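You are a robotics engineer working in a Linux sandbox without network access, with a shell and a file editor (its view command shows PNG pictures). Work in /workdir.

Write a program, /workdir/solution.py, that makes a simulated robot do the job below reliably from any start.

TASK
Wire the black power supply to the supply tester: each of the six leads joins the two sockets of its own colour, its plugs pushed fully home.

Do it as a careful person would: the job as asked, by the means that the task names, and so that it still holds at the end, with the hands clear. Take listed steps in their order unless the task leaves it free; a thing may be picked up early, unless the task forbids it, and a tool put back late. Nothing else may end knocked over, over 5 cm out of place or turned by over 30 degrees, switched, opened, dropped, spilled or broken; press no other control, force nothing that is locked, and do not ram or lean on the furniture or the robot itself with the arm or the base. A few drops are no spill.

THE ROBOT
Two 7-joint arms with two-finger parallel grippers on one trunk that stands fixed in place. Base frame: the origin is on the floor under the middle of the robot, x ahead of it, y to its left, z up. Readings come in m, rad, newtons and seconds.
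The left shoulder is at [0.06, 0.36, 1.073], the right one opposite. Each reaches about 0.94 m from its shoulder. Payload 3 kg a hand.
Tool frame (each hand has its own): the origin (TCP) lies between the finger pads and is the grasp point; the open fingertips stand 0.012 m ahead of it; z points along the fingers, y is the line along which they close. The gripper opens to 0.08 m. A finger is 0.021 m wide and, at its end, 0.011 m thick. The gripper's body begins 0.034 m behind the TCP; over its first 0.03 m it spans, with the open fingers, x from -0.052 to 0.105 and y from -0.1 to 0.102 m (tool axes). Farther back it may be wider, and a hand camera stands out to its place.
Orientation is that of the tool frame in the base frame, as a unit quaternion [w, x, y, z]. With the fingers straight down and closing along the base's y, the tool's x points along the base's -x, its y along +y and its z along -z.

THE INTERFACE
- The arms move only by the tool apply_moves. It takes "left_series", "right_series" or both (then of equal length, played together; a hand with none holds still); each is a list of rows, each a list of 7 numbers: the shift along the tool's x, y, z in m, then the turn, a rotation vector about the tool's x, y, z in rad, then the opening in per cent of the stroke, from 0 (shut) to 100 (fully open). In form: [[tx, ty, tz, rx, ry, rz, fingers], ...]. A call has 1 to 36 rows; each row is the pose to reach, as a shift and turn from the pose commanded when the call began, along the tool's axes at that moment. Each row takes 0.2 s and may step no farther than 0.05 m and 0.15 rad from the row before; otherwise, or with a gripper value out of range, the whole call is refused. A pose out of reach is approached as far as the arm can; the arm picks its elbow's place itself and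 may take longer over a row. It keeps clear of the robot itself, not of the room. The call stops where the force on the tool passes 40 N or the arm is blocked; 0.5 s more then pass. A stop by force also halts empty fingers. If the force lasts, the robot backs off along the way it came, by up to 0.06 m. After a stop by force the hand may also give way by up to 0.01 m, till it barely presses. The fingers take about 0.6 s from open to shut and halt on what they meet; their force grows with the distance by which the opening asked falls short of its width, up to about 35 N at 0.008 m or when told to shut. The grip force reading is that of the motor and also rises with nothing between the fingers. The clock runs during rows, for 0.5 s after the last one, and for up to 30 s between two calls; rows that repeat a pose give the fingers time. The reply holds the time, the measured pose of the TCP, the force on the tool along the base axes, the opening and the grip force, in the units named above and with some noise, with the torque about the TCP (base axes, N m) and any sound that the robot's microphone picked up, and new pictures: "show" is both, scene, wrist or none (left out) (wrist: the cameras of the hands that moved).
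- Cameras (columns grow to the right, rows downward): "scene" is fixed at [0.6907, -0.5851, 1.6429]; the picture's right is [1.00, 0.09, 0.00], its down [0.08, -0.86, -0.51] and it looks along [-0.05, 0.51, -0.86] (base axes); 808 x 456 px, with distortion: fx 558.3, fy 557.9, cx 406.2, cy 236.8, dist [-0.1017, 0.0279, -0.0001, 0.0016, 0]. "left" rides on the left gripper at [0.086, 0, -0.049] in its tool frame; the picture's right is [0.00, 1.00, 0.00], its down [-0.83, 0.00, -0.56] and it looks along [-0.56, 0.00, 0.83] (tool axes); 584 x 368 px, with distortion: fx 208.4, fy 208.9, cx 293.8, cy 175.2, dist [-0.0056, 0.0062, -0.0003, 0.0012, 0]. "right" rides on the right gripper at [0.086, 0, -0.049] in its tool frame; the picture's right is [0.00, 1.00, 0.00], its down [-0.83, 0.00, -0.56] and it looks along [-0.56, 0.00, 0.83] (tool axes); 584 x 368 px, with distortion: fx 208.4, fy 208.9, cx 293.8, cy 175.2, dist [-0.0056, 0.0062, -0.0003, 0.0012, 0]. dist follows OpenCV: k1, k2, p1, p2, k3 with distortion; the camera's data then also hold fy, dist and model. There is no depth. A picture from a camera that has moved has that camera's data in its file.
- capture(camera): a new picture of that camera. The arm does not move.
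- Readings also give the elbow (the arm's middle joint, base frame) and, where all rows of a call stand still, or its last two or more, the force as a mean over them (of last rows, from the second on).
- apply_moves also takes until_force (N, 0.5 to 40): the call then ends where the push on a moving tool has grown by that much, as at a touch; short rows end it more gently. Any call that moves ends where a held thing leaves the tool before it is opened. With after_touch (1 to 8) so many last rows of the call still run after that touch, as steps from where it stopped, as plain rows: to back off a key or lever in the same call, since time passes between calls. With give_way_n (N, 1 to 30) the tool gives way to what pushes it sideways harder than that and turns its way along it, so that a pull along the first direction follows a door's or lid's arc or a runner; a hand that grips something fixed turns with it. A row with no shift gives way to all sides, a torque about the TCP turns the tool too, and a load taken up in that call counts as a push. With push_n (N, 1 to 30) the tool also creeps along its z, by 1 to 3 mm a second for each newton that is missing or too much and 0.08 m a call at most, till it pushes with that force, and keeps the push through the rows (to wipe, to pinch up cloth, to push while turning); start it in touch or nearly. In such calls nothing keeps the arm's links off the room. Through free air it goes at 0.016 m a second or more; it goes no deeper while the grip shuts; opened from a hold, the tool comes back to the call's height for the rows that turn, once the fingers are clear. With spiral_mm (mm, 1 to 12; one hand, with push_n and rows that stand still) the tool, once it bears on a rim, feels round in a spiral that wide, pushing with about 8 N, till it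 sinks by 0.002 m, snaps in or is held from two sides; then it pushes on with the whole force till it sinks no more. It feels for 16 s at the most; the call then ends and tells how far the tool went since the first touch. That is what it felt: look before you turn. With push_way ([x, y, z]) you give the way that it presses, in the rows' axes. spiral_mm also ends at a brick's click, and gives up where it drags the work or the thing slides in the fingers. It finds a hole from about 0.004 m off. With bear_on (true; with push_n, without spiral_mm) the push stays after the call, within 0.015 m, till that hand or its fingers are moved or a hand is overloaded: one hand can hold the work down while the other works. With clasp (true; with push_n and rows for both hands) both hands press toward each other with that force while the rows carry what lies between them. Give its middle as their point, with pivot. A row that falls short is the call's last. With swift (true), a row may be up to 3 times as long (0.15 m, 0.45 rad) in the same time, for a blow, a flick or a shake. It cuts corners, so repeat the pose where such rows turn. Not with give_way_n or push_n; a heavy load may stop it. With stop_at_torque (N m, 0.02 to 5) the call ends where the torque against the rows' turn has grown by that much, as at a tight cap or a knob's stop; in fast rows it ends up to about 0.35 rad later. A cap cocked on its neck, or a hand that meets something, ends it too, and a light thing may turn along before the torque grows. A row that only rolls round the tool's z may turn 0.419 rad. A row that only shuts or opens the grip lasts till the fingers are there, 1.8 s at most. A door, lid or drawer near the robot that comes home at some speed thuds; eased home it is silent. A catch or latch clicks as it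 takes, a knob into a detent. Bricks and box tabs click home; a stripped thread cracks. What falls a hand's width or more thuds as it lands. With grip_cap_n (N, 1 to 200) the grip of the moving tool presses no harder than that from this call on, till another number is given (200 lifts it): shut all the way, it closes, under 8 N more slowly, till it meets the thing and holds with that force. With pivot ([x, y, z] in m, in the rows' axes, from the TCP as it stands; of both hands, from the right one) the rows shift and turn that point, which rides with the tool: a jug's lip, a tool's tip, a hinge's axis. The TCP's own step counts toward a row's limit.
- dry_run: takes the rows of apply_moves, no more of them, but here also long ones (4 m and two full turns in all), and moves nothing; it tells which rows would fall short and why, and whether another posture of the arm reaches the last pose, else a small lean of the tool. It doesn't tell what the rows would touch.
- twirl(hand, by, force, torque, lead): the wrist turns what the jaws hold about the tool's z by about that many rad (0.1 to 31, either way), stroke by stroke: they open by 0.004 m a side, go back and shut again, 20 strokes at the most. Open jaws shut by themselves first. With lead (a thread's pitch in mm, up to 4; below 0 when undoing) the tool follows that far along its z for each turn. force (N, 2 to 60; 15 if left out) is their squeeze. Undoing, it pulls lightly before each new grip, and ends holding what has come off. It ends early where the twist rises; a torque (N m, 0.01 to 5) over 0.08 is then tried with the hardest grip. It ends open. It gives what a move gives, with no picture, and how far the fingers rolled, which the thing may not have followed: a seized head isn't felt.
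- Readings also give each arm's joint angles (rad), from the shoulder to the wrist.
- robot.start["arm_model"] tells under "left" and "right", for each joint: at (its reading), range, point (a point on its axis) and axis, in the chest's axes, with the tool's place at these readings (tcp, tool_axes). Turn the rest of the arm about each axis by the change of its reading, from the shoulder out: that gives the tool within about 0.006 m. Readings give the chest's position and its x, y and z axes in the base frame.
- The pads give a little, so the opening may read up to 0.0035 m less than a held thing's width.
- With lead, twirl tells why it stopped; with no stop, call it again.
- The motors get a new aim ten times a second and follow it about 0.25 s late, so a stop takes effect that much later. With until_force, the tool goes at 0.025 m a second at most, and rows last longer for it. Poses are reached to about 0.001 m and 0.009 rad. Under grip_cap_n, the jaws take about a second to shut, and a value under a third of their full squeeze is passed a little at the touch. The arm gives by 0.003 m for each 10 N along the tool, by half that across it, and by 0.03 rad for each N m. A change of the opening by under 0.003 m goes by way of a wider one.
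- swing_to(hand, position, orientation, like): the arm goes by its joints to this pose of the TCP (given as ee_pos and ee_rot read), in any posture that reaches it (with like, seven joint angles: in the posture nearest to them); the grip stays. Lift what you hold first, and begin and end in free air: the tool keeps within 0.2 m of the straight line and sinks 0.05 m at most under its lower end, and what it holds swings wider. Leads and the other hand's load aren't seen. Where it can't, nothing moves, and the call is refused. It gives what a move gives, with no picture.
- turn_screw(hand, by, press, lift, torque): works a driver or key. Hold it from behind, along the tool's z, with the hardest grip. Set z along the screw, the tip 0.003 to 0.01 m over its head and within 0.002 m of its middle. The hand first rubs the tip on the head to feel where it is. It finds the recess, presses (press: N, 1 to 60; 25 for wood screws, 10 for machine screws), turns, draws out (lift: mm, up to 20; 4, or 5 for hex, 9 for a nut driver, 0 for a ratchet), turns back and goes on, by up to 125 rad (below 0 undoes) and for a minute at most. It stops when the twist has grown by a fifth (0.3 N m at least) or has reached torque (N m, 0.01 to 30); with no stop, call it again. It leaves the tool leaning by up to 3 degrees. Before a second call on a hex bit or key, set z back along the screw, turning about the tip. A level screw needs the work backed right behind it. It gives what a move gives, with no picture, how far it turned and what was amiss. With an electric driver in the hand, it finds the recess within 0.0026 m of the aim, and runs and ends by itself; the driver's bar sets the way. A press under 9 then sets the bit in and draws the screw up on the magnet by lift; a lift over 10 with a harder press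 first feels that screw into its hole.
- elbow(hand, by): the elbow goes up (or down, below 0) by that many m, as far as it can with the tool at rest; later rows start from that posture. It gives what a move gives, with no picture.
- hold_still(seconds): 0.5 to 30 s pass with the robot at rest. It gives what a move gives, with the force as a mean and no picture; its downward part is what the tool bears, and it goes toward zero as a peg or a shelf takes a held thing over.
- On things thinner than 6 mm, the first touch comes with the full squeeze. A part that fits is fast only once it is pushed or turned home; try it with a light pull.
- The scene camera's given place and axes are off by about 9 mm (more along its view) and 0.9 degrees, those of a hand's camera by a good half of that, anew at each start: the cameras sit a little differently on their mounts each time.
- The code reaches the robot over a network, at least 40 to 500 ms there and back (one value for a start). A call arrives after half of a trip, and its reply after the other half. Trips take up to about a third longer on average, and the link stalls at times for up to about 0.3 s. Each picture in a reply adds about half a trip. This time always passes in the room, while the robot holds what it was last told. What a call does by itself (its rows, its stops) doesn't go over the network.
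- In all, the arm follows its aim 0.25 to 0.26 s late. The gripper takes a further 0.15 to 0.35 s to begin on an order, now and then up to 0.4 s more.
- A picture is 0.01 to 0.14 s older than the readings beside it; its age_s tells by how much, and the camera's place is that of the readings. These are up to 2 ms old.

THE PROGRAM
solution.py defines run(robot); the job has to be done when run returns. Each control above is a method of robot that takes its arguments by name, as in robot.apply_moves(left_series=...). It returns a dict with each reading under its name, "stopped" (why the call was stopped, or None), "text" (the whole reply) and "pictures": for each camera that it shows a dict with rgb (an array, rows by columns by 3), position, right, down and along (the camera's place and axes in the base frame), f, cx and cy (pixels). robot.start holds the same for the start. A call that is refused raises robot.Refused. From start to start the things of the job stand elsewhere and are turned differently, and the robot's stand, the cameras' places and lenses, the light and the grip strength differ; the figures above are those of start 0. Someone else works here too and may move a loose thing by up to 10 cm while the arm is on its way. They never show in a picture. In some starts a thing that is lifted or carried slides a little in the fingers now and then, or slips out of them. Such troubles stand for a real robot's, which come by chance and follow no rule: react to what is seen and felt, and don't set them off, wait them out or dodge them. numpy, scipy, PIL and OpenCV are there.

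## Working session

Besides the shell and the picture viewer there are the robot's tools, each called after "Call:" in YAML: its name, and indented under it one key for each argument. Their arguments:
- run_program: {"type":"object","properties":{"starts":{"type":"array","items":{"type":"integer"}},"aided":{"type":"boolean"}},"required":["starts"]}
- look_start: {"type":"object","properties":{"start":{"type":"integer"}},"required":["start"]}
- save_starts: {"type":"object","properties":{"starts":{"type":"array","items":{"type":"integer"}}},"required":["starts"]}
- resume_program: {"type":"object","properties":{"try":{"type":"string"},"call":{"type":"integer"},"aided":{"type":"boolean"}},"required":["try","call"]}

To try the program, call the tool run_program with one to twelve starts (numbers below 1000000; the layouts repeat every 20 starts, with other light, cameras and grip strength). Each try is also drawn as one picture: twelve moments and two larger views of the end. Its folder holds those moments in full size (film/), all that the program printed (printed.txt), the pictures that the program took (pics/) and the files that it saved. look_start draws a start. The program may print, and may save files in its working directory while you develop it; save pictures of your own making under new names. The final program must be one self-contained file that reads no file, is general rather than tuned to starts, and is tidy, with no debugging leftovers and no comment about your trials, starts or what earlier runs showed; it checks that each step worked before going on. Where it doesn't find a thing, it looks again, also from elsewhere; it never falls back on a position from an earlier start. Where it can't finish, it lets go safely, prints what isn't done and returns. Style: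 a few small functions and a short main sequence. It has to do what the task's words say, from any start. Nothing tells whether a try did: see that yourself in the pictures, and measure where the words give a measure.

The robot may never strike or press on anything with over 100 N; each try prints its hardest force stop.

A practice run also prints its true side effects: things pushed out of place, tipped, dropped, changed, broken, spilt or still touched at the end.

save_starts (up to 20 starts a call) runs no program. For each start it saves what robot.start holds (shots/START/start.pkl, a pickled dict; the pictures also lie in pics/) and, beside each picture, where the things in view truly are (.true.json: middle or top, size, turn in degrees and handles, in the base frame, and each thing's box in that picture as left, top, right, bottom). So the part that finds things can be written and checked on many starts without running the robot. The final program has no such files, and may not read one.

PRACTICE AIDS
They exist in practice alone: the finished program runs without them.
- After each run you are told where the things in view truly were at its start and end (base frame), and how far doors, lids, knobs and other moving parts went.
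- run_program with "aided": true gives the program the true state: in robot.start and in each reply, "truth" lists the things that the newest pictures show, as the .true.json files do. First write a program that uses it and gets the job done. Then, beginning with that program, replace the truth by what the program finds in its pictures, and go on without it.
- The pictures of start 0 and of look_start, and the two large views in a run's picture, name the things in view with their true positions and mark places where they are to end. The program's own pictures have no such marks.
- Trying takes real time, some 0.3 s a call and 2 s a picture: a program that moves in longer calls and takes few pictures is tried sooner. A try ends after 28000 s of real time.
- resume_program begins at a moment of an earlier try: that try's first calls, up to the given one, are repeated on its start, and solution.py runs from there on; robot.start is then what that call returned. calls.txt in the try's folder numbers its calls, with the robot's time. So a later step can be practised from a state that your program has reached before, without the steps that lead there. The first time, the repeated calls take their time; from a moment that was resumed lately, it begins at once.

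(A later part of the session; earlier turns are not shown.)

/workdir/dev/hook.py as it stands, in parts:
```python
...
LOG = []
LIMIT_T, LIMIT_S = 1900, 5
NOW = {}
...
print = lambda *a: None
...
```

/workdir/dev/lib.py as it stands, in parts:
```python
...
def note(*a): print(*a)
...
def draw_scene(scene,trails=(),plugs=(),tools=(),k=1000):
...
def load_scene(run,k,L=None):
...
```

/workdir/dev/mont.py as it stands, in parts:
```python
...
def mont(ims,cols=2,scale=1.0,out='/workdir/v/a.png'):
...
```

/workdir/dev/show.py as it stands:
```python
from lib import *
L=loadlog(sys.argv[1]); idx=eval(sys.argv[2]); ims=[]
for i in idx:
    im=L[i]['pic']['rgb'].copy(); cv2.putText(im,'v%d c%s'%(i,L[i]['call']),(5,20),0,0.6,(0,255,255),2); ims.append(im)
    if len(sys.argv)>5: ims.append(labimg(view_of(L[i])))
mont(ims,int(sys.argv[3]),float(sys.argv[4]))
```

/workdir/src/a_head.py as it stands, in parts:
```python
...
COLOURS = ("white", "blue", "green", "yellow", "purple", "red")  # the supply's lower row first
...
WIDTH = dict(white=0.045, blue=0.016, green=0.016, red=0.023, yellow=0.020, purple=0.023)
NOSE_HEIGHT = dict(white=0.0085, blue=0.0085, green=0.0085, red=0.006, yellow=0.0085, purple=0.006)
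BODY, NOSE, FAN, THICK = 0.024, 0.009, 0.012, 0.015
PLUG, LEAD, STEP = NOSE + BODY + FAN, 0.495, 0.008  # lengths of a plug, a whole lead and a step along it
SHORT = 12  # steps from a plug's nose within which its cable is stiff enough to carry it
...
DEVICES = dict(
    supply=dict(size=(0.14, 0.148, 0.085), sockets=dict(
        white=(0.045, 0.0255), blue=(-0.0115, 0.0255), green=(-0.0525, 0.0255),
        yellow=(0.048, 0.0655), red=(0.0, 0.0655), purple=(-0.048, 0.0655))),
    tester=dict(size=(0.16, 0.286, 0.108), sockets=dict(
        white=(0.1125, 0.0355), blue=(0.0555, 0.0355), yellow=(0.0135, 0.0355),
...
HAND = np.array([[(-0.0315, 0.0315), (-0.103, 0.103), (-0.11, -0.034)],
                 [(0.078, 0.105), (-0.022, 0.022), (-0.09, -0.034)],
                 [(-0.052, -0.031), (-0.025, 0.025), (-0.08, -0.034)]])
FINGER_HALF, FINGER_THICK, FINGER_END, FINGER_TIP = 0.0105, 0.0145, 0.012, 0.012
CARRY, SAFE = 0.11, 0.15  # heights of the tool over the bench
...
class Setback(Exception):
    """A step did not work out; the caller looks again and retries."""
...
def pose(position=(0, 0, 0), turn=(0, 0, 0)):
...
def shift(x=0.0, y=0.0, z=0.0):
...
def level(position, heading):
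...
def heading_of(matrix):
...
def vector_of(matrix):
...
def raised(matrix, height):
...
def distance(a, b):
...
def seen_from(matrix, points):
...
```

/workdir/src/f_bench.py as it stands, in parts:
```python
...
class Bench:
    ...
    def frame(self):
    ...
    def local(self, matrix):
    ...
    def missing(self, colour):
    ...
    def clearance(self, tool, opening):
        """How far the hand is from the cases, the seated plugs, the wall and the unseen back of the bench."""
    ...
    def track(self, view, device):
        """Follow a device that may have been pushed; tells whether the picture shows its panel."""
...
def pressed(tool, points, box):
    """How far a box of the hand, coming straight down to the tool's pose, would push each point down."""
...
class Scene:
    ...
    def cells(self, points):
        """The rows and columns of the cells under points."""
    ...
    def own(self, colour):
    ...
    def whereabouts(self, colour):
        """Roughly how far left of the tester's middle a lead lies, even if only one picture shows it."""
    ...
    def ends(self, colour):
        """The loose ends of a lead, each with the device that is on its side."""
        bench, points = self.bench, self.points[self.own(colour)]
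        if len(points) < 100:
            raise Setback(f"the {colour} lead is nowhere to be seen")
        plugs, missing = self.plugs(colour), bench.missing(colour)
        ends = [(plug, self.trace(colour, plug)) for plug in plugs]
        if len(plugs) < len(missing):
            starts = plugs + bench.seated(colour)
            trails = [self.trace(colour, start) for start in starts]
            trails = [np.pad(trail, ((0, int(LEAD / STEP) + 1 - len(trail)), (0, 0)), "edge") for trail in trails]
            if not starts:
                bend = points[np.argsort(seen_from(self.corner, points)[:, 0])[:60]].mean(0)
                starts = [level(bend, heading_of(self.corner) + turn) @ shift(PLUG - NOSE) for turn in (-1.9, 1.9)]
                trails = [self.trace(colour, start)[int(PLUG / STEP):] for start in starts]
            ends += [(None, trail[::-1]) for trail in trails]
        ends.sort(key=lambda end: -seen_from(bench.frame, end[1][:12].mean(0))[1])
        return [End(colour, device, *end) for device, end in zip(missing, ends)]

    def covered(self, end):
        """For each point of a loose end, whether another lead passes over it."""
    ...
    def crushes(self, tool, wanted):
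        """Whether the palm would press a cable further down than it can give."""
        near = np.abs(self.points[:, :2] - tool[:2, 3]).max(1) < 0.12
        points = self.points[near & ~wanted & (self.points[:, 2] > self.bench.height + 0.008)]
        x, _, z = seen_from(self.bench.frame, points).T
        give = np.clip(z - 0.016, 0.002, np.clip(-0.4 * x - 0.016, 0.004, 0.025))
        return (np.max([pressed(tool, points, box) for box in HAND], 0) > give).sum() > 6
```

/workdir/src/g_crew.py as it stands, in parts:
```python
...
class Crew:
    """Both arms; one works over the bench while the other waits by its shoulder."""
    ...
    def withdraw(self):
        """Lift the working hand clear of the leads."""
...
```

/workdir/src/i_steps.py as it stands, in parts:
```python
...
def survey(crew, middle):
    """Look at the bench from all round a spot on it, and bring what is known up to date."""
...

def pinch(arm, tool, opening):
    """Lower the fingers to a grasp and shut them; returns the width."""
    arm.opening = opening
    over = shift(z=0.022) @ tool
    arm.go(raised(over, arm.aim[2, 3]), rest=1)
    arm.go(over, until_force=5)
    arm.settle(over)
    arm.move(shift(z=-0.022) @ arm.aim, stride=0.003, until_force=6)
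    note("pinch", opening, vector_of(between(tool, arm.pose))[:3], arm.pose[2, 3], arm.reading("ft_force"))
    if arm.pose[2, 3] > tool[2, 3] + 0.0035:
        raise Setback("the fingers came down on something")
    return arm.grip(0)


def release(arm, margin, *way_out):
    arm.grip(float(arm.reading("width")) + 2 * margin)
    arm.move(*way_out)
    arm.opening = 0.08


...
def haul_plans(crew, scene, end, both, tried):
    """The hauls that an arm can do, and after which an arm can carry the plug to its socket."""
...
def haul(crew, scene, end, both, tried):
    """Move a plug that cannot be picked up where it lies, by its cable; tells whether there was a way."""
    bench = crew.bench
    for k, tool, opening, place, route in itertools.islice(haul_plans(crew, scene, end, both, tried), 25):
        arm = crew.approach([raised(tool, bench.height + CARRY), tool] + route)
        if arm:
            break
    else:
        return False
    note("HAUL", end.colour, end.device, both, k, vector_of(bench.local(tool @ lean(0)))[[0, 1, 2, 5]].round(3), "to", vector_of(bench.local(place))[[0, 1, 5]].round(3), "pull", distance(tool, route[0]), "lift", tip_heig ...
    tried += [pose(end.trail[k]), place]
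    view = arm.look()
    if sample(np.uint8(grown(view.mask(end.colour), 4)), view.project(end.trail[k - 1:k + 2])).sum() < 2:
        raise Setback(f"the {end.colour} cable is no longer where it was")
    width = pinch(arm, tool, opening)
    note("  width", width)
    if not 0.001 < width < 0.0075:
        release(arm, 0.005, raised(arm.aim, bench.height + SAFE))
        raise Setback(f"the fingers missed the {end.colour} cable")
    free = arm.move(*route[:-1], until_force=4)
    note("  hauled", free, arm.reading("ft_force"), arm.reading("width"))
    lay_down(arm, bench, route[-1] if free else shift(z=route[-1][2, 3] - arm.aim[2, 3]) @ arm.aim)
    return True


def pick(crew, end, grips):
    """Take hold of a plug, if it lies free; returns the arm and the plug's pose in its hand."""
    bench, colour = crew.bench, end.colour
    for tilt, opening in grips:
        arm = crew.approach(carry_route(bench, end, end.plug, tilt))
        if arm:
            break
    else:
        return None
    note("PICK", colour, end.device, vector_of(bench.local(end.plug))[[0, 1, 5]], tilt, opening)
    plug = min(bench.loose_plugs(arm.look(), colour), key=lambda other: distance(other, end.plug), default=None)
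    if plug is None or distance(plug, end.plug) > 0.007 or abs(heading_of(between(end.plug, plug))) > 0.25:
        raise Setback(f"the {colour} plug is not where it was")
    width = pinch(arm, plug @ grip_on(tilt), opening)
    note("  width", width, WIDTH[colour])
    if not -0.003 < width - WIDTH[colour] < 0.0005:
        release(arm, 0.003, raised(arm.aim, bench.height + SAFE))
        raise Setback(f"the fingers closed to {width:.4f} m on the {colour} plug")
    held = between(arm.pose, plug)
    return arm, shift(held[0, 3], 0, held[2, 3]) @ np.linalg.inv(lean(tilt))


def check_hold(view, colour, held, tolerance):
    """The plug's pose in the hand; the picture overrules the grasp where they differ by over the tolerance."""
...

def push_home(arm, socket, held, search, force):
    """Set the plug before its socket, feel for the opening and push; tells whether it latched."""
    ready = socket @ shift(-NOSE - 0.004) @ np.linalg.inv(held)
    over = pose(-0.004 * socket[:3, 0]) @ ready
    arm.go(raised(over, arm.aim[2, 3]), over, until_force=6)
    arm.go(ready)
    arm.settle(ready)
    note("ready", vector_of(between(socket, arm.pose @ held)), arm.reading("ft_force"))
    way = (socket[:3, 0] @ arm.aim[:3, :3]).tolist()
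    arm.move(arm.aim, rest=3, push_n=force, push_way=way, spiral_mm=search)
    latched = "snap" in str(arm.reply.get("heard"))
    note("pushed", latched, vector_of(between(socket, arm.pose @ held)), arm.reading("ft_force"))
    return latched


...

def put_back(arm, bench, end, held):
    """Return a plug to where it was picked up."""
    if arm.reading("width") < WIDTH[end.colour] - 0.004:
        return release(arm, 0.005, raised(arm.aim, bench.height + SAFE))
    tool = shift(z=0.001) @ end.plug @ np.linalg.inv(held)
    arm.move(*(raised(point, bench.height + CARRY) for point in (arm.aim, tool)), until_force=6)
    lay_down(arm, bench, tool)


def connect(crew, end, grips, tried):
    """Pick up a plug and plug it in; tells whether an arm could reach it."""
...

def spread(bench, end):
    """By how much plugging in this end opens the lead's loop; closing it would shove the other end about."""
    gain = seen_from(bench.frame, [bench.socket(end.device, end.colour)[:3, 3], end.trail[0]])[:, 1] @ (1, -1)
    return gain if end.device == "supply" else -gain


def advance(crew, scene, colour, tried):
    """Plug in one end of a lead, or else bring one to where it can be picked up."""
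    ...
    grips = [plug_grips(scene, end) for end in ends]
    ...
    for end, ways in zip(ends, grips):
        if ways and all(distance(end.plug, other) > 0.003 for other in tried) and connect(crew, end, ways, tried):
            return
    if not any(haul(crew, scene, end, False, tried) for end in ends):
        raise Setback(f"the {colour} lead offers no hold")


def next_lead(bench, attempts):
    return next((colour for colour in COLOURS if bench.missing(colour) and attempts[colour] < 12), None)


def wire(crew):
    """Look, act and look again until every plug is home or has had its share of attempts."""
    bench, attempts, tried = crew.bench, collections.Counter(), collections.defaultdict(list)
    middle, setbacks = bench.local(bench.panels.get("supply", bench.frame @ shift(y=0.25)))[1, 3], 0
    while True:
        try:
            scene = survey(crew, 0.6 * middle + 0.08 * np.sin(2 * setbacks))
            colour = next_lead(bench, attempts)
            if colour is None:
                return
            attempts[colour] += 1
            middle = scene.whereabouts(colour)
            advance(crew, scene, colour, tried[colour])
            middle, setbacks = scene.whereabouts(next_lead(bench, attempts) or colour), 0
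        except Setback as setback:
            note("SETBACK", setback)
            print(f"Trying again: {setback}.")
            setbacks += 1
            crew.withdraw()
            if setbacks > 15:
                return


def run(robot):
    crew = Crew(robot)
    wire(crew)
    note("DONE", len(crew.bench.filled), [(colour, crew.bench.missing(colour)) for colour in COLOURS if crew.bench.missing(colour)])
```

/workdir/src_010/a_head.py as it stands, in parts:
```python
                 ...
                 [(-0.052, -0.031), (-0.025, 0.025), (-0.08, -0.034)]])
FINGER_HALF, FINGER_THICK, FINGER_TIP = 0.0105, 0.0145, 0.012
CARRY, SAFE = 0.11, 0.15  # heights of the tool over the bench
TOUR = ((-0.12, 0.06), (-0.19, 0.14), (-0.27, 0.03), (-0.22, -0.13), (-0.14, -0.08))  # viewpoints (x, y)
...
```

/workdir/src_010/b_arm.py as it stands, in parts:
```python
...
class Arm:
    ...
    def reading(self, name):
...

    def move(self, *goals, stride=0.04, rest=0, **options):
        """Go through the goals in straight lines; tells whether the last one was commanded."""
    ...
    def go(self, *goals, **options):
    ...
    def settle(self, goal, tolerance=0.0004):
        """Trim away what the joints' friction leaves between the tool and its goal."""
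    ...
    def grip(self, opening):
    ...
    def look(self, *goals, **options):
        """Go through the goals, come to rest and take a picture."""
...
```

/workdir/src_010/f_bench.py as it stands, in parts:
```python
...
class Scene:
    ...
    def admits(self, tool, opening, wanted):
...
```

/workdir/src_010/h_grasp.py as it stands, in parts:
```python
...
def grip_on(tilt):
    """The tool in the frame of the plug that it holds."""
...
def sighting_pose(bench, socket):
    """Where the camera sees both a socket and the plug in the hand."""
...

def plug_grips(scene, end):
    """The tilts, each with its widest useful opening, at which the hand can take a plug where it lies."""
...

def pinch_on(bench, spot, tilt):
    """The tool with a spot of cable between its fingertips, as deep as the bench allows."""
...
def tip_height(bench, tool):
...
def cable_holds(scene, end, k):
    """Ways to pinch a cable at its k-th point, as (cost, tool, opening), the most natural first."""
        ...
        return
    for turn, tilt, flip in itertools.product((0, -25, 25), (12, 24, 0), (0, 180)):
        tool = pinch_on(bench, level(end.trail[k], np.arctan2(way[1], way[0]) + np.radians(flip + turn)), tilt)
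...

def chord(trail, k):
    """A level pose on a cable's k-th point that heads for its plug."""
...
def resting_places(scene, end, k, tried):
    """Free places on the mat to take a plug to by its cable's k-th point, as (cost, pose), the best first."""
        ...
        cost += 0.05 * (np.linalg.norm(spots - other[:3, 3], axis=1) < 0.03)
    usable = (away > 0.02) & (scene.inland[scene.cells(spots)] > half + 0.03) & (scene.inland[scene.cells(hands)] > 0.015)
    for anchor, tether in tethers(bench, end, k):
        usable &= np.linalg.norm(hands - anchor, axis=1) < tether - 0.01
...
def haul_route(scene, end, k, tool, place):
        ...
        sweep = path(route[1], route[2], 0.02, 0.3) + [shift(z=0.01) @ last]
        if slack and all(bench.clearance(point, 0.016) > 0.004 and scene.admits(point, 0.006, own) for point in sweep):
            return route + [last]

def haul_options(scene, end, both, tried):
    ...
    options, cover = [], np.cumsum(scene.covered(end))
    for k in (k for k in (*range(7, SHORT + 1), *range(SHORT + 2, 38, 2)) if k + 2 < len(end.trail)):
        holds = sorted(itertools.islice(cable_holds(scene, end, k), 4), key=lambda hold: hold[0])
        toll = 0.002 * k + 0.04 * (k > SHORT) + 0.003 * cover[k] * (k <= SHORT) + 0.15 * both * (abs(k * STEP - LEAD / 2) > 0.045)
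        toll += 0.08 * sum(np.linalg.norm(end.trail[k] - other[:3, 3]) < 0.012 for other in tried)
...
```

View /workdir/v/b.png

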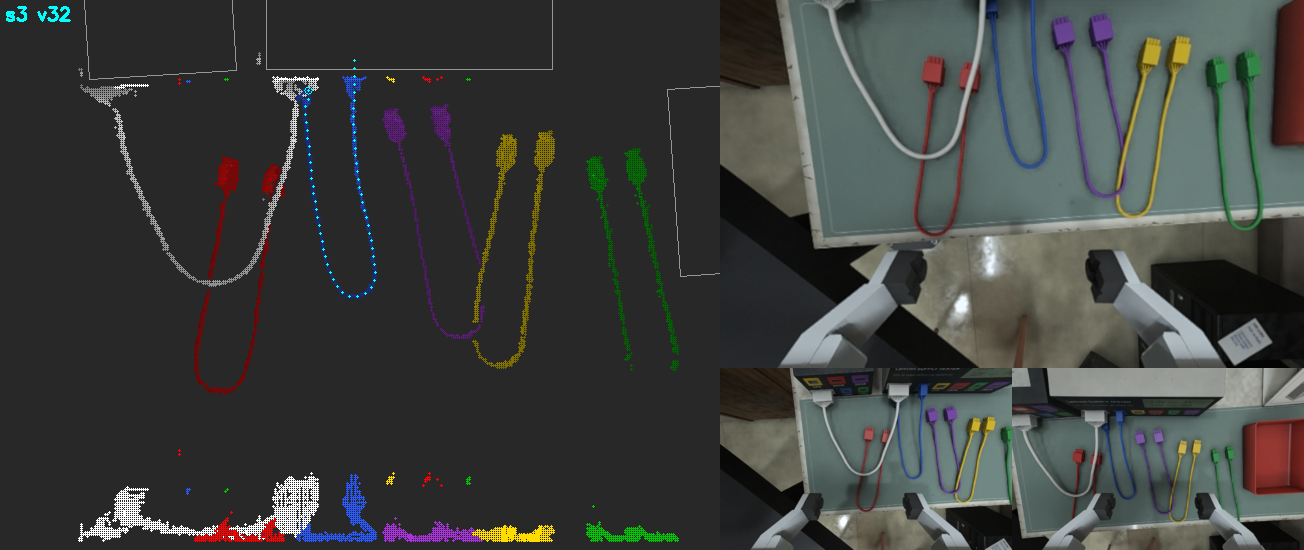

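View /workdir/v/a.png

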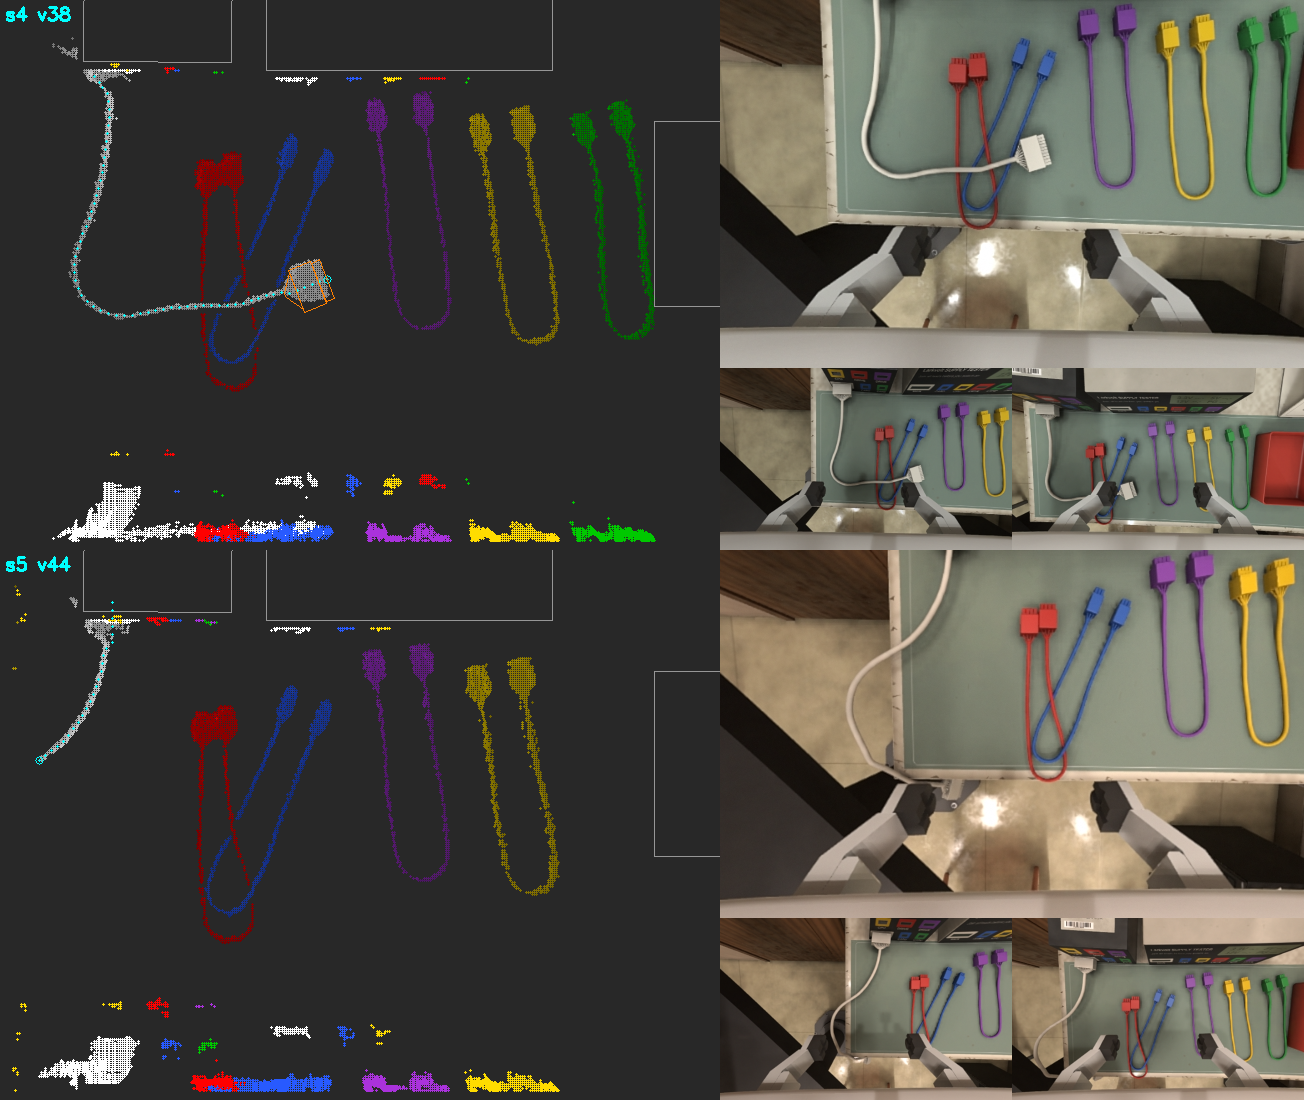

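```bash
cd /workdir; python3 - <<'E'
def sub(p,a,b):
    s=open(p).read(); assert s.count(a)==1,(p,a,s.count(a)); open(p,'w').write(s.replace(a,b))
def between(p,a,b,new):
    s=open(p).read(); i=s.index(a); j=s.index(b,i); open(p,'w').write(s[:i]+new+s[j:])
sub('src/a_head.py','FINGER_HALF, FINGER_THICK, FINGER_END, FINGER_TIP = 0.0105, 0.0145, 0.012, 0.012','FINGER_HALF, FINGER_THICK, FINGER_TIP = 0.0105, 0.0145, 0.012\nFINGER_ROOM = FINGER_THICK + 0.002  # the gap that a finger needs, as the pictures measure it')
sub('src/a_head.py','BODY, NOSE, FAN, THICK =','CABLE = dict(white=0.006, blue=0.004, green=0.004, red=0.004, yellow=0.004, purple=0.004)\nBODY, NOSE, FAN, THICK =')
sub('src/f_bench.py','''        give = np.clip(z - 0.016, 0.002, np.clip(-0.4 * x - 0.016, 0.004, 0.025))
        return (np.max([pressed(tool, points, box) for box in HAND], 0) > give).sum() > 6
''','''        give = np.clip(z - 0.014, 0.003, np.clip(-0.4 * x - 0.012, 0.006, 0.025))
        return ((np.max([pressed(tool, points, box) for box in HAND], 0) > give) & (x < -0.03)).sum() > 6
''')
sub('src/f_bench.py','''        ends.sort(key=lambda end: -seen_from(bench.frame, end[1][:12].mean(0))[1])
''','''        ahead = sum(trail[0] - trail[min(20, len(trail) - 1)] for _, trail in ends) + 0.02 * bench.frame[:3, 0]
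        ends.sort(key=lambda end: np.cross(end[1][:14].mean(0), ahead)[2])
''')
between('src/h_grasp.py','def plug_grips','def pinch_on','''def straddle(leeway, width, most):
    """The sideways shift and the opening that put each finger midway between a thing and its neighbour."""
    play = np.clip((leeway - width / 2 - FINGER_ROOM) / 2, 0.002, most)
    return shift(y=(play[0] - play[1]) / 2), width + play.sum()


def plug_grips(scene, end):
    """The ways (tilt, sideways shift, opening) to take a plug where it lies; a finger may land on a cable."""
    if end.plug is None or scene.covered(end)[:9].any():
        return []
    half, grips = WIDTH[end.colour] / 2, []
    x, y, _ = seen_from(end.plug, scene.points).T
    wanted = scene.own(end.colour) & (np.abs(y) < half + 0.004) & (-0.07 < x) & (x < NOSE + 0.005)
    for tilt in (30, 35, 40):
        tool = end.plug @ grip_on(tilt)
        leeway = scene.leeway(tool, ~wanted)
        aside, opening = straddle(leeway, 2 * half, 0.006)
        room = leeway.min() > half + 0.005 and scene.leeway(tool, ~wanted & scene.solid).min() > half + FINGER_ROOM
        note("  grips", end.device, tilt, leeway - half, room, scene.crushes(tool, wanted), scene.bench.clearance(tool @ aside, opening))
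        if room and scene.bench.clearance(tool @ aside, opening) > 0.002 and not scene.crushes(tool, wanted):
            grips.append((tilt, aside, opening))
    return grips


''')
between('src/h_grasp.py','    for turn, tilt, flip in','def chord','''    for turn, tilt, flip in itertools.product((0, -25, 25), (12, 24, 0, 36), (0, 180)):
        tool = pinch_on(bench, level(end.trail[k], np.arctan2(way[1], way[0]) + np.radians(flip + turn)), tilt)
        askew, width = abs(heading_of(bench.local(tool))), CABLE[end.colour] + 0.0003 * abs(turn)
        leeway = scene.leeway(tool, ~wanted) if askew < 2.0 else np.zeros(2)
        aside, opening = straddle(leeway, width, 0.008)
        spare = leeway.min() - width / 2 - FINGER_ROOM
        if spare > 0.001 and bench.clearance(tool @ aside, opening) > 0.003 and not scene.crushes(tool, wanted):
            yield 0.0006 * abs(turn) + 0.01 * askew + 4 * max(0.0, 0.01 - spare), tool @ aside, opening


''')
sub('src/h_grasp.py','''    usable = (away > 0.02) & (scene.inland[scene.cells(spots)] > half + 0.03) & (scene.inland[scene.cells(hands)] > 0.015)
''','''    inland = np.minimum(scene.inland[scene.cells(spots)] - half - 0.02, scene.inland[scene.cells(hands)] - 0.01)
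    cost += 2 * np.maximum(0, 0.04 - inland)
    usable = (away > 0.02) & (inland > 0.015)
''')
sub('src/h_grasp.py','''        if slack and all(bench.clearance(point, 0.016) > 0.004 and scene.admits(point, 0.006, own) for point in sweep):
''','''        if slack and all(bench.clearance(point, 0.016) > 0.004 and scene.leeway(point, ~own).min() > FINGER_THICK
                         and not scene.crushes(point, own) for point in sweep):
''')
sub('src/h_grasp.py','0.002 * k + 0.04 * (k > SHORT)','0.002 * k + 0.06 * (k > SHORT)')
p='src/i_steps.py'
between(p,'def pinch(','def release','''def pinch(arm, tool, opening, tolerance):
    """Lower the fingers to within a tolerance of a grasp and shut them; returns the width."""
    arm.opening = opening
    over = shift(z=0.022) @ tool
    arm.go(raised(over, arm.aim[2, 3]), rest=1)
    arm.go(over, until_force=5)
    arm.settle(over)
    goal = shift(z=-0.022) @ arm.aim
    free = arm.move(goal, stride=0.003, until_force=7)
    short = arm.pose[2, 3] - tool[2, 3]
    note("pinch", opening, free, vector_of(between(tool, arm.pose))[:3], arm.pose[2, 3], arm.reading("ft_force"))
    if short > tolerance:
        raise Setback("the fingers came down on something")
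    if not free:
        arm.go(shift(z=max(0.0, short - 0.002)) @ goal)
    return arm.grip(0)


''')
sub(p,'    width = pinch(arm, tool, opening)\n','    width = pinch(arm, tool, opening, 0.004)\n')
sub(p,'    for tilt, opening in grips:','    for tilt, aside, opening in grips:')
sub(p,'    width = pinch(arm, plug @ grip_on(tilt), opening)','    width = pinch(arm, plug @ grip_on(tilt) @ aside, opening, 0.008)')
between(p,'def push_home','def put_back','''def push(arm, socket, force, **search):
    """Push along a socket's axis; tells whether the latch snapped."""
    arm.move(arm.aim, rest=3, push_n=force, push_way=(socket[:3, 0] @ arm.aim[:3, :3]).tolist(), **search)
    return "snap" in str(arm.reply.get("heard"))


def push_home(arm, socket, held, search, force):
    """Set the plug before its socket, feel for the opening and push; tells whether it latched."""
    ready = socket @ shift(-NOSE - 0.004) @ np.linalg.inv(held)
    over = pose(-0.004 * socket[:3, 0]) @ ready
    arm.go(raised(over, arm.aim[2, 3]), over, until_force=6)
    arm.go(ready)
    arm.settle(ready)
    note("ready", vector_of(between(socket, arm.pose @ held)), arm.reading("ft_force"))
    latched = push(arm, socket, force, spiral_mm=search)
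    note("pushed", latched, vector_of(between(socket, arm.pose @ held)), arm.reading("ft_force"))
    if not latched and between(socket, arm.pose @ held)[0, 3] > -NOSE / 2:
        arm.move(pose(0.011 * socket[:3, 0]) @ arm.aim, rest=1)
        latched = "snap" in str(arm.reply.get("heard"))
        note("pushed", latched, vector_of(between(socket, arm.pose @ held)), arm.reading("ft_force"), "again")
        arm.move(pose(-0.002 * socket[:3, 0]) @ arm.pose)
    return latched


def plug_in(arm, bench, end, held):
    """Carry a held plug to its socket, push it home and let go."""
    colour, device = end.colour, end.device
    for tolerance, search in ((0.004, 4), (0.002, 6)):
        sighting = sighting_pose(bench, bench.socket(device, colour))
        view = arm.look(raised(arm.aim, bench.height + CARRY), sighting, until_force=5)
        note("sight", arm.reading("ft_force"), arm.reading("width"))
        held = check_hold(view, colour, held, tolerance)
        if not bench.track(view, device):
            raise Setback(f"the {device}'s sockets cannot be made out")
        socket = bench.socket(device, colour)
        if push_home(arm, socket, held, search, 24 if colour == "white" else 18):
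            bench.panels[device] = bench.panels[device] @ shift(between(socket, arm.pose @ held)[0, 3])
            bench.filled.add((device, colour))
            return release(arm, 0.003, raised(pose(-0.008 * socket[:3, 0]) @ arm.aim, bench.height + SAFE))
        arm.go(pose(-0.025 * socket[:3, 0]) @ arm.aim, stride=0.013)
    raise Setback(f"the {colour} plug does not latch in the {device}")


''')
between(p,'def spread','def advance','''def spread(bench, end):
    """By how much plugging in this end opens the lead's loop; closing it would shove the other end about."""
    gain = between(chord(end.trail, min(20, len(end.trail) - 1)), bench.socket(end.device, end.colour))[1, 3]
    return gain if end.device == "supply" else -gain


''')
sub(p,'''        if ways and all(distance(end.plug, other) > 0.003 for other in tried) and connect(crew, end, ways, tried):
            return
''','''        tries = sum(distance(end.plug, other) < 0.005 for other in tried) if ways else 2
        if tries < 2 and connect(crew, end, ways[tries:] + ways[:tries], tried):
            return
''')
sub(p,'attempts[colour] < 12','attempts[colour] < 20')
sub(p,"    tried += [pose(end.trail[k]), place]\n","    tried += [pose(end.trail[k]), shift(z=0.006) @ place]\n")
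E
cat > dev/t19.py <<'E'
from lib import *
import lib
lib.note=lambda *a: None
ims=[]
for spec in sys.argv[1:]:
    run,k,*cols=spec.split(':')
    crew,scene=load_scene(run,int(k)); bench=crew.bench
    tr=[];pl=[];tl=[]
    for c in cols or COLOURS:
        if not bench.missing(c): continue
        try: ends=sorted(scene.ends(c),key=lambda e:-spread(bench,e))
        except Setback as e: print(e); continue
        G=[plug_grips(scene,e) for e in ends]
        both=sum(not g and scene.covered(e)[:24].any() for e,g in zip(ends,G))==2
        for e,g in zip(ends,G):
            t=time.time()
            p=None if g else next(haul_plans(crew,scene,e,both,[]),None)
            print(spec,c,e.device,'%.2f'%spread(bench,e),''.join('.#'[int(x)] for x in scene.covered(e)[:30]),e.plug is not None,[(a,round(float(s[1,3]),4),round(float(b),3)) for a,s,b in g[:1]],p and (both,p[0],round(p[2],3),round(tip_height(bench,p[4][2]),2)),round(time.time()-t,1))
            tr.append(e.trail)
            if p: pl.append((c,p[3])); tl+=[(p[1],p[2]),(p[4][-1],0.004)]
            if g: tl.append((e.plug@grip_on(g[0][0])@g[0][1],g[0][2]))
    a=draw_scene(scene,tr,pl,tl)[110:450,30:700].copy(); cv2.putText(a,spec,(5,330),0,0.6,(0,255,255),1); ims.append(a)
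mont(ims,2,1.0,out=os.environ.get('OUT','/workdir/v/a.png'))
E
cd dev; python3 t19.py 010_start5:2:blue 010_start9:9:blue 010_start5:12:yellow 010_start5:13:yellow 010_start0:4:white 010_start9:15:yellow 010_start9:22:purple 010_start9:26:red
```

```text
010_start5:2:blue blue supply 0.13 .............................. True [(40, 0.001, 0.022)] None 0.0
010_start5:2:blue blue tester 0.01 .............................. True [(40, -0.0006, 0.025)] None 0.0
010_start9:9:blue blue supply 0.11 .............................. True [(30, 0.0012, 0.022)] None 0.0
010_start9:9:blue blue tester 0.04 .............................. True [(30, 0.0008, 0.026)] None 0.0
010_start5:12:yellow yellow tester -0.11 ###.......#......##......#.... True [] None 0.7
010_start5:13:yellow yellow tester -0.11 ######............#........... True [] None 1.5
010_start0:4:white white tester -0.21 .............................. True [(30, 0.002, 0.053)] None 0.0
010_start9:15:yellow yellow supply 0.37 ##..###....................... True [] (np.False_, 12, np.float64(0.017), np.float64(0.02)) 2.7
010_start9:15:yellow yellow tester -0.13 .............................. True [] (np.False_, 7, np.float64(0.02), np.float64(0.02)) 3.8
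010_start9:22:purple purple tester 0.14 .............................. True [(30, 0.0, 0.035)] None 0.0
010_start9:22:purple purple supply -0.05 .............................. True [(30, 0.0, 0.035)] None 0.0
010_start9:26:red red tester 0.22 .............................. True [(30, -0.002, 0.031)] None 0.0
010_start9:26:red red supply -0.13 .............................. True [(30, -0.0016, 0.032)] None 0.0
```

View /workdir/v/a.png

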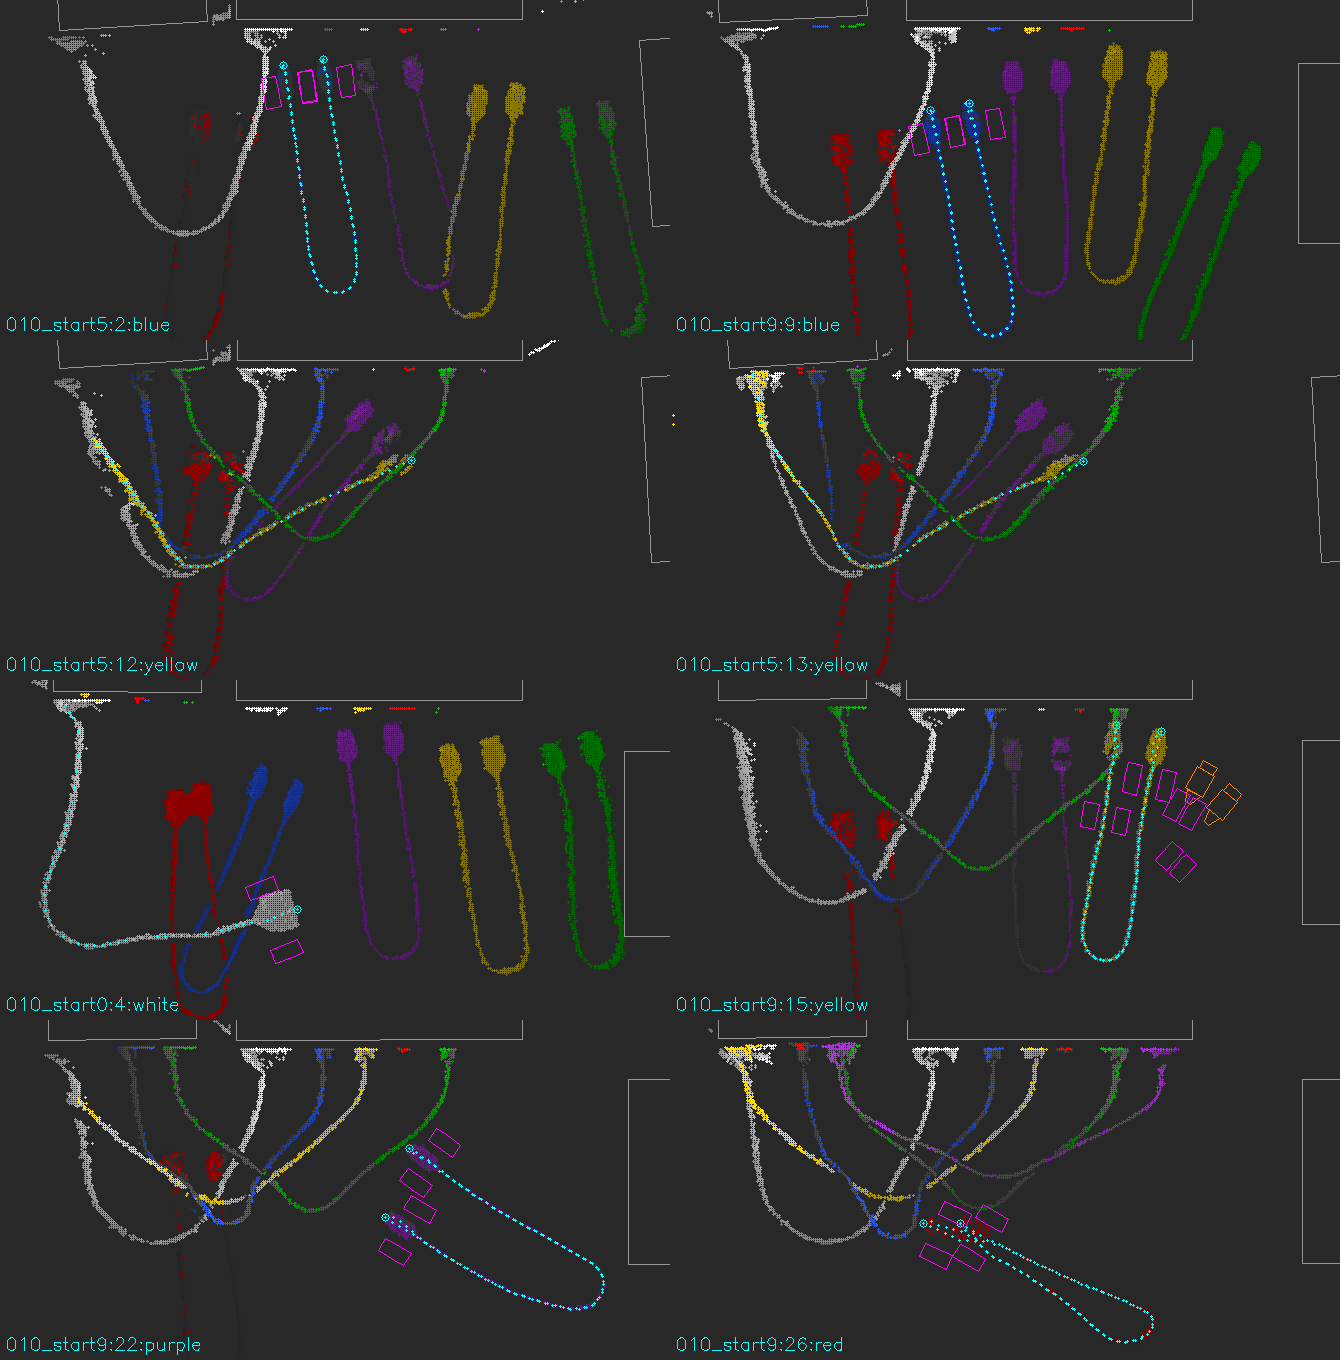

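```bash
cd /workdir/dev; cat > t24.py <<'E'
from lib import *
import lib
lib.note=lambda *a: None
crew,scene=load_scene(sys.argv[1],int(sys.argv[2])); bench=scene.bench
end=scene.ends(sys.argv[3])[int(sys.argv[4]) if len(sys.argv)>4 else 0]; cov=scene.covered(end)
for k in range(7,min(46,len(end.trail)-3)):
    way=end.trail[k-2]-end.trail[k+2]
    wanted = scene.own(end.colour) & (cKDTree(end.trail[k - 3:k + 5]).query(scene.points, distance_upper_bound=0.007)[0] < 1)
    tool = pinch_on(bench, level(end.trail[k], np.arctan2(way[1], way[0])), 12)
    near=np.linalg.norm(scene.points[:,:2]-end.trail[k,:2],axis=1)<.022
    o=' '.join('%s%.1f'%(c[0],1000*(scene.points[near&scene.own(c),2].mean()-bench.height)) for c in COLOURS if (near&scene.own(c)).sum()>4)
    print(k,seen_from(bench.frame,end.trail[k]),'#' if cov[k] else '.',(scene.leeway(tool,~wanted)*1000).round(),len(list(cable_holds(scene,end,k))),len(list(itertools.islice(resting_places(scene,end,k,[]),50))),o)
E
python3 t24.py 010_start5 13 yellow; python3 show.py 010_start5 "[97,100,106]" 2 1.4
```

```text
7 [-0.123  0.018  0.007] . [7. 5.] 0 50 g18.3 y6.9 p9.9
8 [-0.126  0.025  0.008] . [12.  4.] 0 50 g17.7 y7.1 p9.5
9 [-0.129  0.032  0.009] . [14.  2.] 0 50 g18.2 y6.7 p9.2
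10 [-0.132  0.04   0.009] . [1. 1.] 0 50 y5.9 p8.4
11 [-0.135  0.047  0.007] . [1. 1.] 0 50 y4.7 p7.9
12 [-0.139  0.054  0.006] . [2. 1.] 0 50 y3.9 p7.5
13 [-0.142  0.061  0.003] . [ 4. 25.] 0 50 y3.7 p7.4
14 [-0.145  0.069  0.004] . [ 8. 22.] 0 50 y3.8 p7.1
15 [-0.149  0.076  0.004] . [13. 21.] 0 50 y3.6 p6.3
16 [-0.153  0.083  0.004] . [14. 20.] 0 50 g15.5 y3.8 p6.3
17 [-0.157  0.09   0.003] . [3. 5.] 0 50 g15.9 y4.3
18 [-0.161  0.097  0.002] # [3. 5.] 0 50 b12.6 g16.1 y4.9 p5.6
19 [-0.164  0.104  0.005] . [3. 9.] 0 50 b13.5 g16.4 y5.6
20 [-0.168  0.11   0.006] . [35.  8.] 0 50 b13.3 g16.8 y6.5
21 [-0.172  0.117  0.007] . [39.  9.] 0 50 b13.0 y7.1
22 [-0.176  0.124  0.009] . [42.  7.] 0 50 b13.0 y7.7
23 [-0.181  0.13   0.01 ] . [45.  5.] 0 50 w9.3 b12.9 y8.3
24 [-0.186  0.136  0.011] . [46.  5.] 0 50 w9.3 b13.2 y9.2 r2.6
25 [-0.191  0.143  0.011] . [48.  4.] 0 50 w9.3 b13.1 y10.1 p3.1 r3.3
26 [-0.196  0.149  0.012] . [6. 5.] 0 50 w9.1 b12.9 y11.2 p3.0 r3.2
27 [-0.2    0.156  0.012] . [6. 5.] 0 50 w8.6 b12.5 y11.5 p2.7 r2.7
28 [-0.204  0.163  0.012] . [6. 6.] 0 50 w7.7 b12.1 y11.4 p2.6 r2.5
29 [-0.207  0.171  0.012] . [6. 8.] 0 50 w11.3 b11.6 y11.4 p2.9 r2.6
30 [-0.207  0.179  0.011] . [60.  9.] 0 50 w10.3 b11.4 y12.0
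31 [-0.206  0.187  0.012] . [7. 9.] 0 50 w9.0 b11.0 y13.2
32 [-0.203  0.194  0.014] . [ 6. 10.] 0 50 w9.0 b11.2 y13.8 r3.0
33 [-0.199  0.201  0.016] . [5. 9.] 0 50 w8.9 b11.0 y14.6 r3.1
34 [-0.193  0.205  0.019] . [11.  6.] 0 50 w9.1 b11.1 y16.6 r2.8
35 [-0.187  0.211  0.019] . [18.  6.] 0 50 w9.0 b11.4 y18.9 r2.8
36 [-0.18   0.214  0.021] . [23.  6.] 5 50 b11.6 y21.4 r4.0
37 [-0.173  0.217  0.023] . [24.  7.] 3 50 b12.2 y24.0
38 [-0.166  0.221  0.025] . [24. 60.] 4 39 b12.4 y25.9
39 [-0.159  0.225  0.027] . [24. 11.] 2 29 b13.4 y27.3
40 [-0.153  0.229  0.029] . [24. 14.] 4 21 b13.3 y29.3
41 [-0.146  0.234  0.031] . [60. 60.] 12 14 w13.7 b13.8 y31.0
42 [-0.14   0.239  0.034] . [60. 60.] 12 7 w14.3 b13.8 y32.9
43 [-0.134  0.243  0.036] . [60. 60.] 12 0 w15.3 y35.3
44 [-0.128  0.248  0.037] . [60. 60.] 10 0 w15.7 y37.6
45 [-0.122  0.253  0.039] . [60. 60.] 12 0 w16.2 y40.0
```

View /workdir/v/a.png

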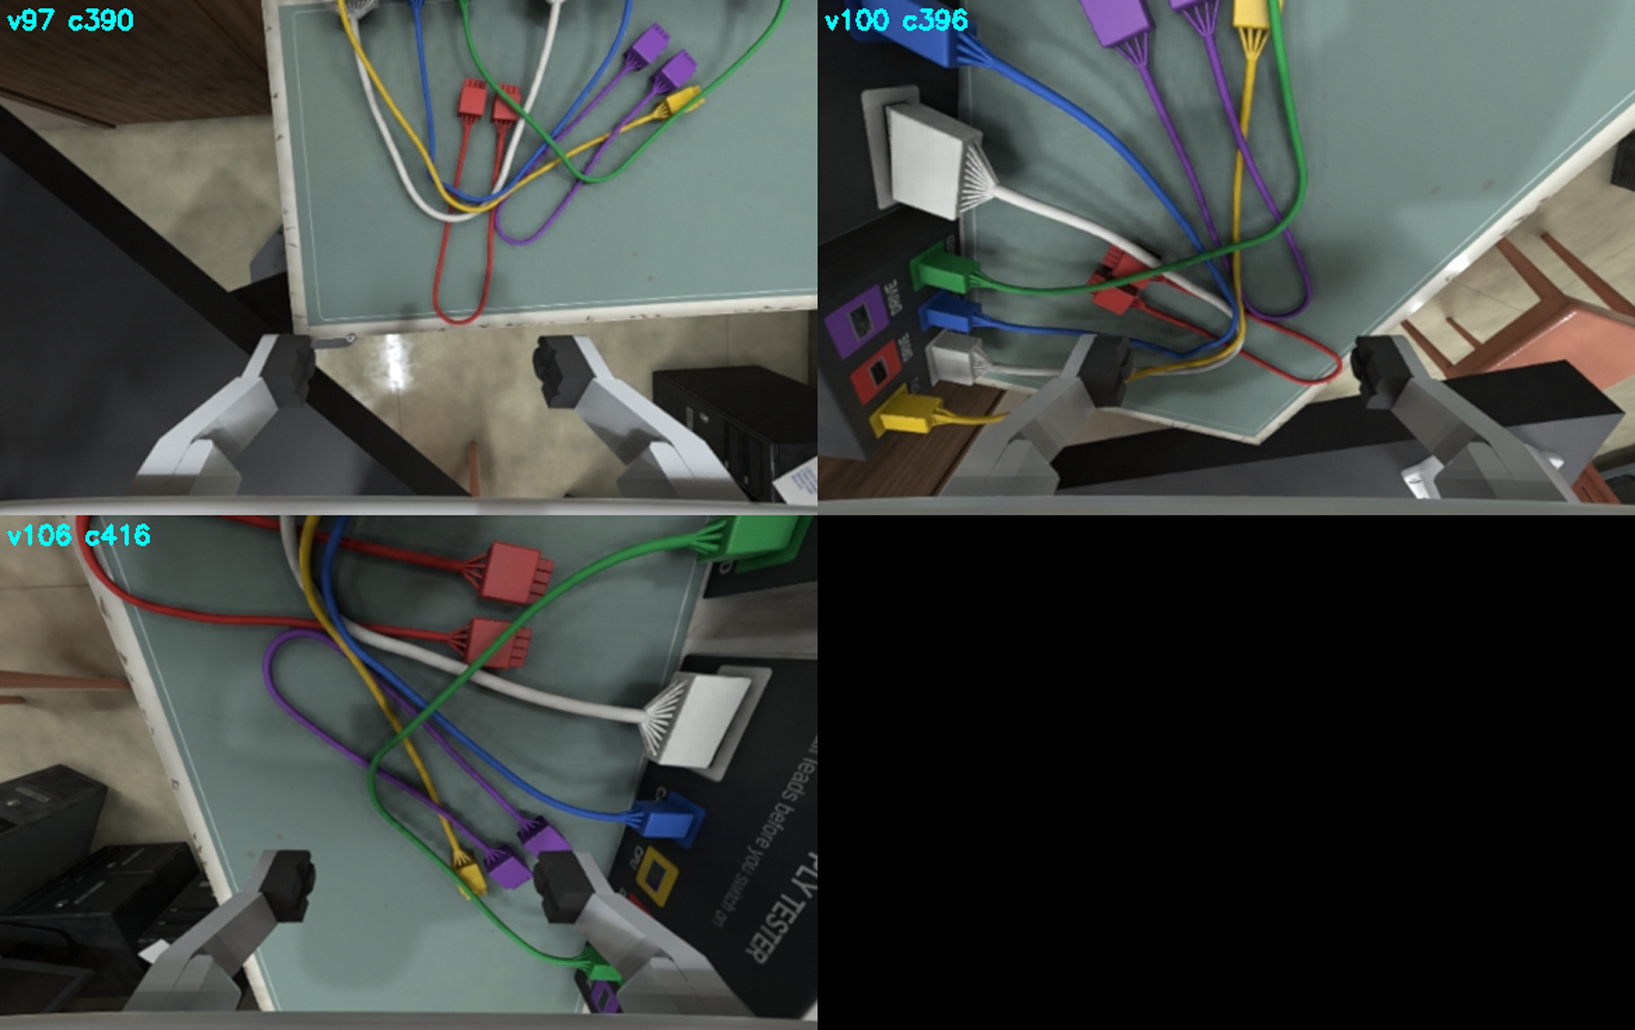

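```bash
cd /workdir; python3 - <<'E'
def sub(p,a,b):
    s=open(p).read(); assert s.count(a)==1,(p,a,s.count(a)); open(p,'w').write(s.replace(a,b))
def between(p,a,b,new):
    s=open(p).read(); i=s.index(a); j=s.index(b,i) if b else len(s); open(p,'w').write(s[:i]+new+s[j:])
between('src/h_grasp.py','        spare = leeway.min() - width / 2','def chord','''        spare = leeway.min() - width / 2 - FINGER_ROOM
        aloft = (end.trail[k, 2] > bench.height + 0.006 and leeway.min() > width / 2 + 0.004
                 and scene.leeway(tool, ~wanted & scene.solid).min() > width / 2 + FINGER_ROOM)
        if (spare > 0.001 or aloft) and bench.clearance(tool @ aside, opening) > 0.003 and not scene.crushes(tool, wanted):
            yield 0.0006 * abs(turn) + 0.01 * askew + 4 * max(0.0, 0.01 - spare), tool @ aside, opening


''')
sub('src/h_grasp.py','range(SHORT + 2, 38, 2)','range(SHORT + 2, 42, 2)')
p='src/i_steps.py'
sub(p,'pinch(arm, tool, opening, 0.004)','pinch(arm, tool, opening, 0.007)')
between(p,'def next_lead',None,'''def next_lead(bench, attempts):
    """The lead to work on: the supply's lower row first, and within a row another one after many attempts."""
    open_leads = [colour for colour in COLOURS if bench.missing(colour) and attempts[colour] < 24]
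    return min(open_leads, key=lambda colour: (DEVICES["supply"]["sockets"][colour][1], attempts[colour] // 8), default=None)


def wire(crew):
    """Look, act and look again until every plug is home or has had its share of attempts."""
    bench, attempts, tried = crew.bench, collections.Counter(), collections.defaultdict(list)
    middle, setbacks = 0.25, 0
    while setbacks < 16:
        try:
            scene = survey(crew, 0.6 * middle + 0.08 * np.sin(2 * setbacks))
            colour = next_lead(bench, attempts)
            if colour is None:
                return
            attempts[colour] += 1
            middle = scene.whereabouts(colour)
            advance(crew, scene, colour, tried[colour])
            middle, setbacks = scene.whereabouts(next_lead(bench, attempts) or colour), 0
        except Setback as setback:
            note("SETBACK", setback)
            print(f"Trying again: {setback}.")
            setbacks += 1
            crew.withdraw()


def run(robot):
    try:
        crew = Crew(robot)
    except Setback as setback:
        return print(f"Nothing is wired: {setback}.")
    wire(crew)
    crew.withdraw()
    note("DONE", len(crew.bench.filled), [(colour, crew.bench.missing(colour)) for colour in COLOURS if crew.bench.missing(colour)])
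    for colour in COLOURS:
        for device in crew.bench.missing(colour):
            print(f"Not done: the {colour} lead is not plugged into the {device}.")
''')
sub('src/b_arm.py','def move(self, *goals, stride=0.04,','def move(self, *goals, stride=0.045,')
sub('dev/hook.py','LIMIT_T, LIMIT_S = 1900, 5','LIMIT_T, LIMIT_S = 1700, 8')
E
cd dev; python3 t19.py 010_start5:12:yellow 010_start5:13:yellow 010_start9:27:red 010_start9:23:purple; cd ..; dev/mk; python3 -c "import solution"
```

```text
010_start5:12:yellow yellow tester -0.11 ###.......#......##......#.... True [] (np.False_, 7, np.float64(0.008), np.float64(0.04)) 2.2
010_start5:13:yellow yellow tester -0.11 ######............#........... True [] (np.False_, 8, np.float64(0.008), np.float64(0.04)) 2.9
010_start9:27:red red tester -0.01 ....##...##................... True [] (np.False_, 7, np.float64(0.008), np.float64(0.06)) 3.0
010_start9:23:purple purple tester -0.07 .......####.......#........... True [] (np.False_, 22, np.float64(0.015), np.float64(0.02)) 2.1
```

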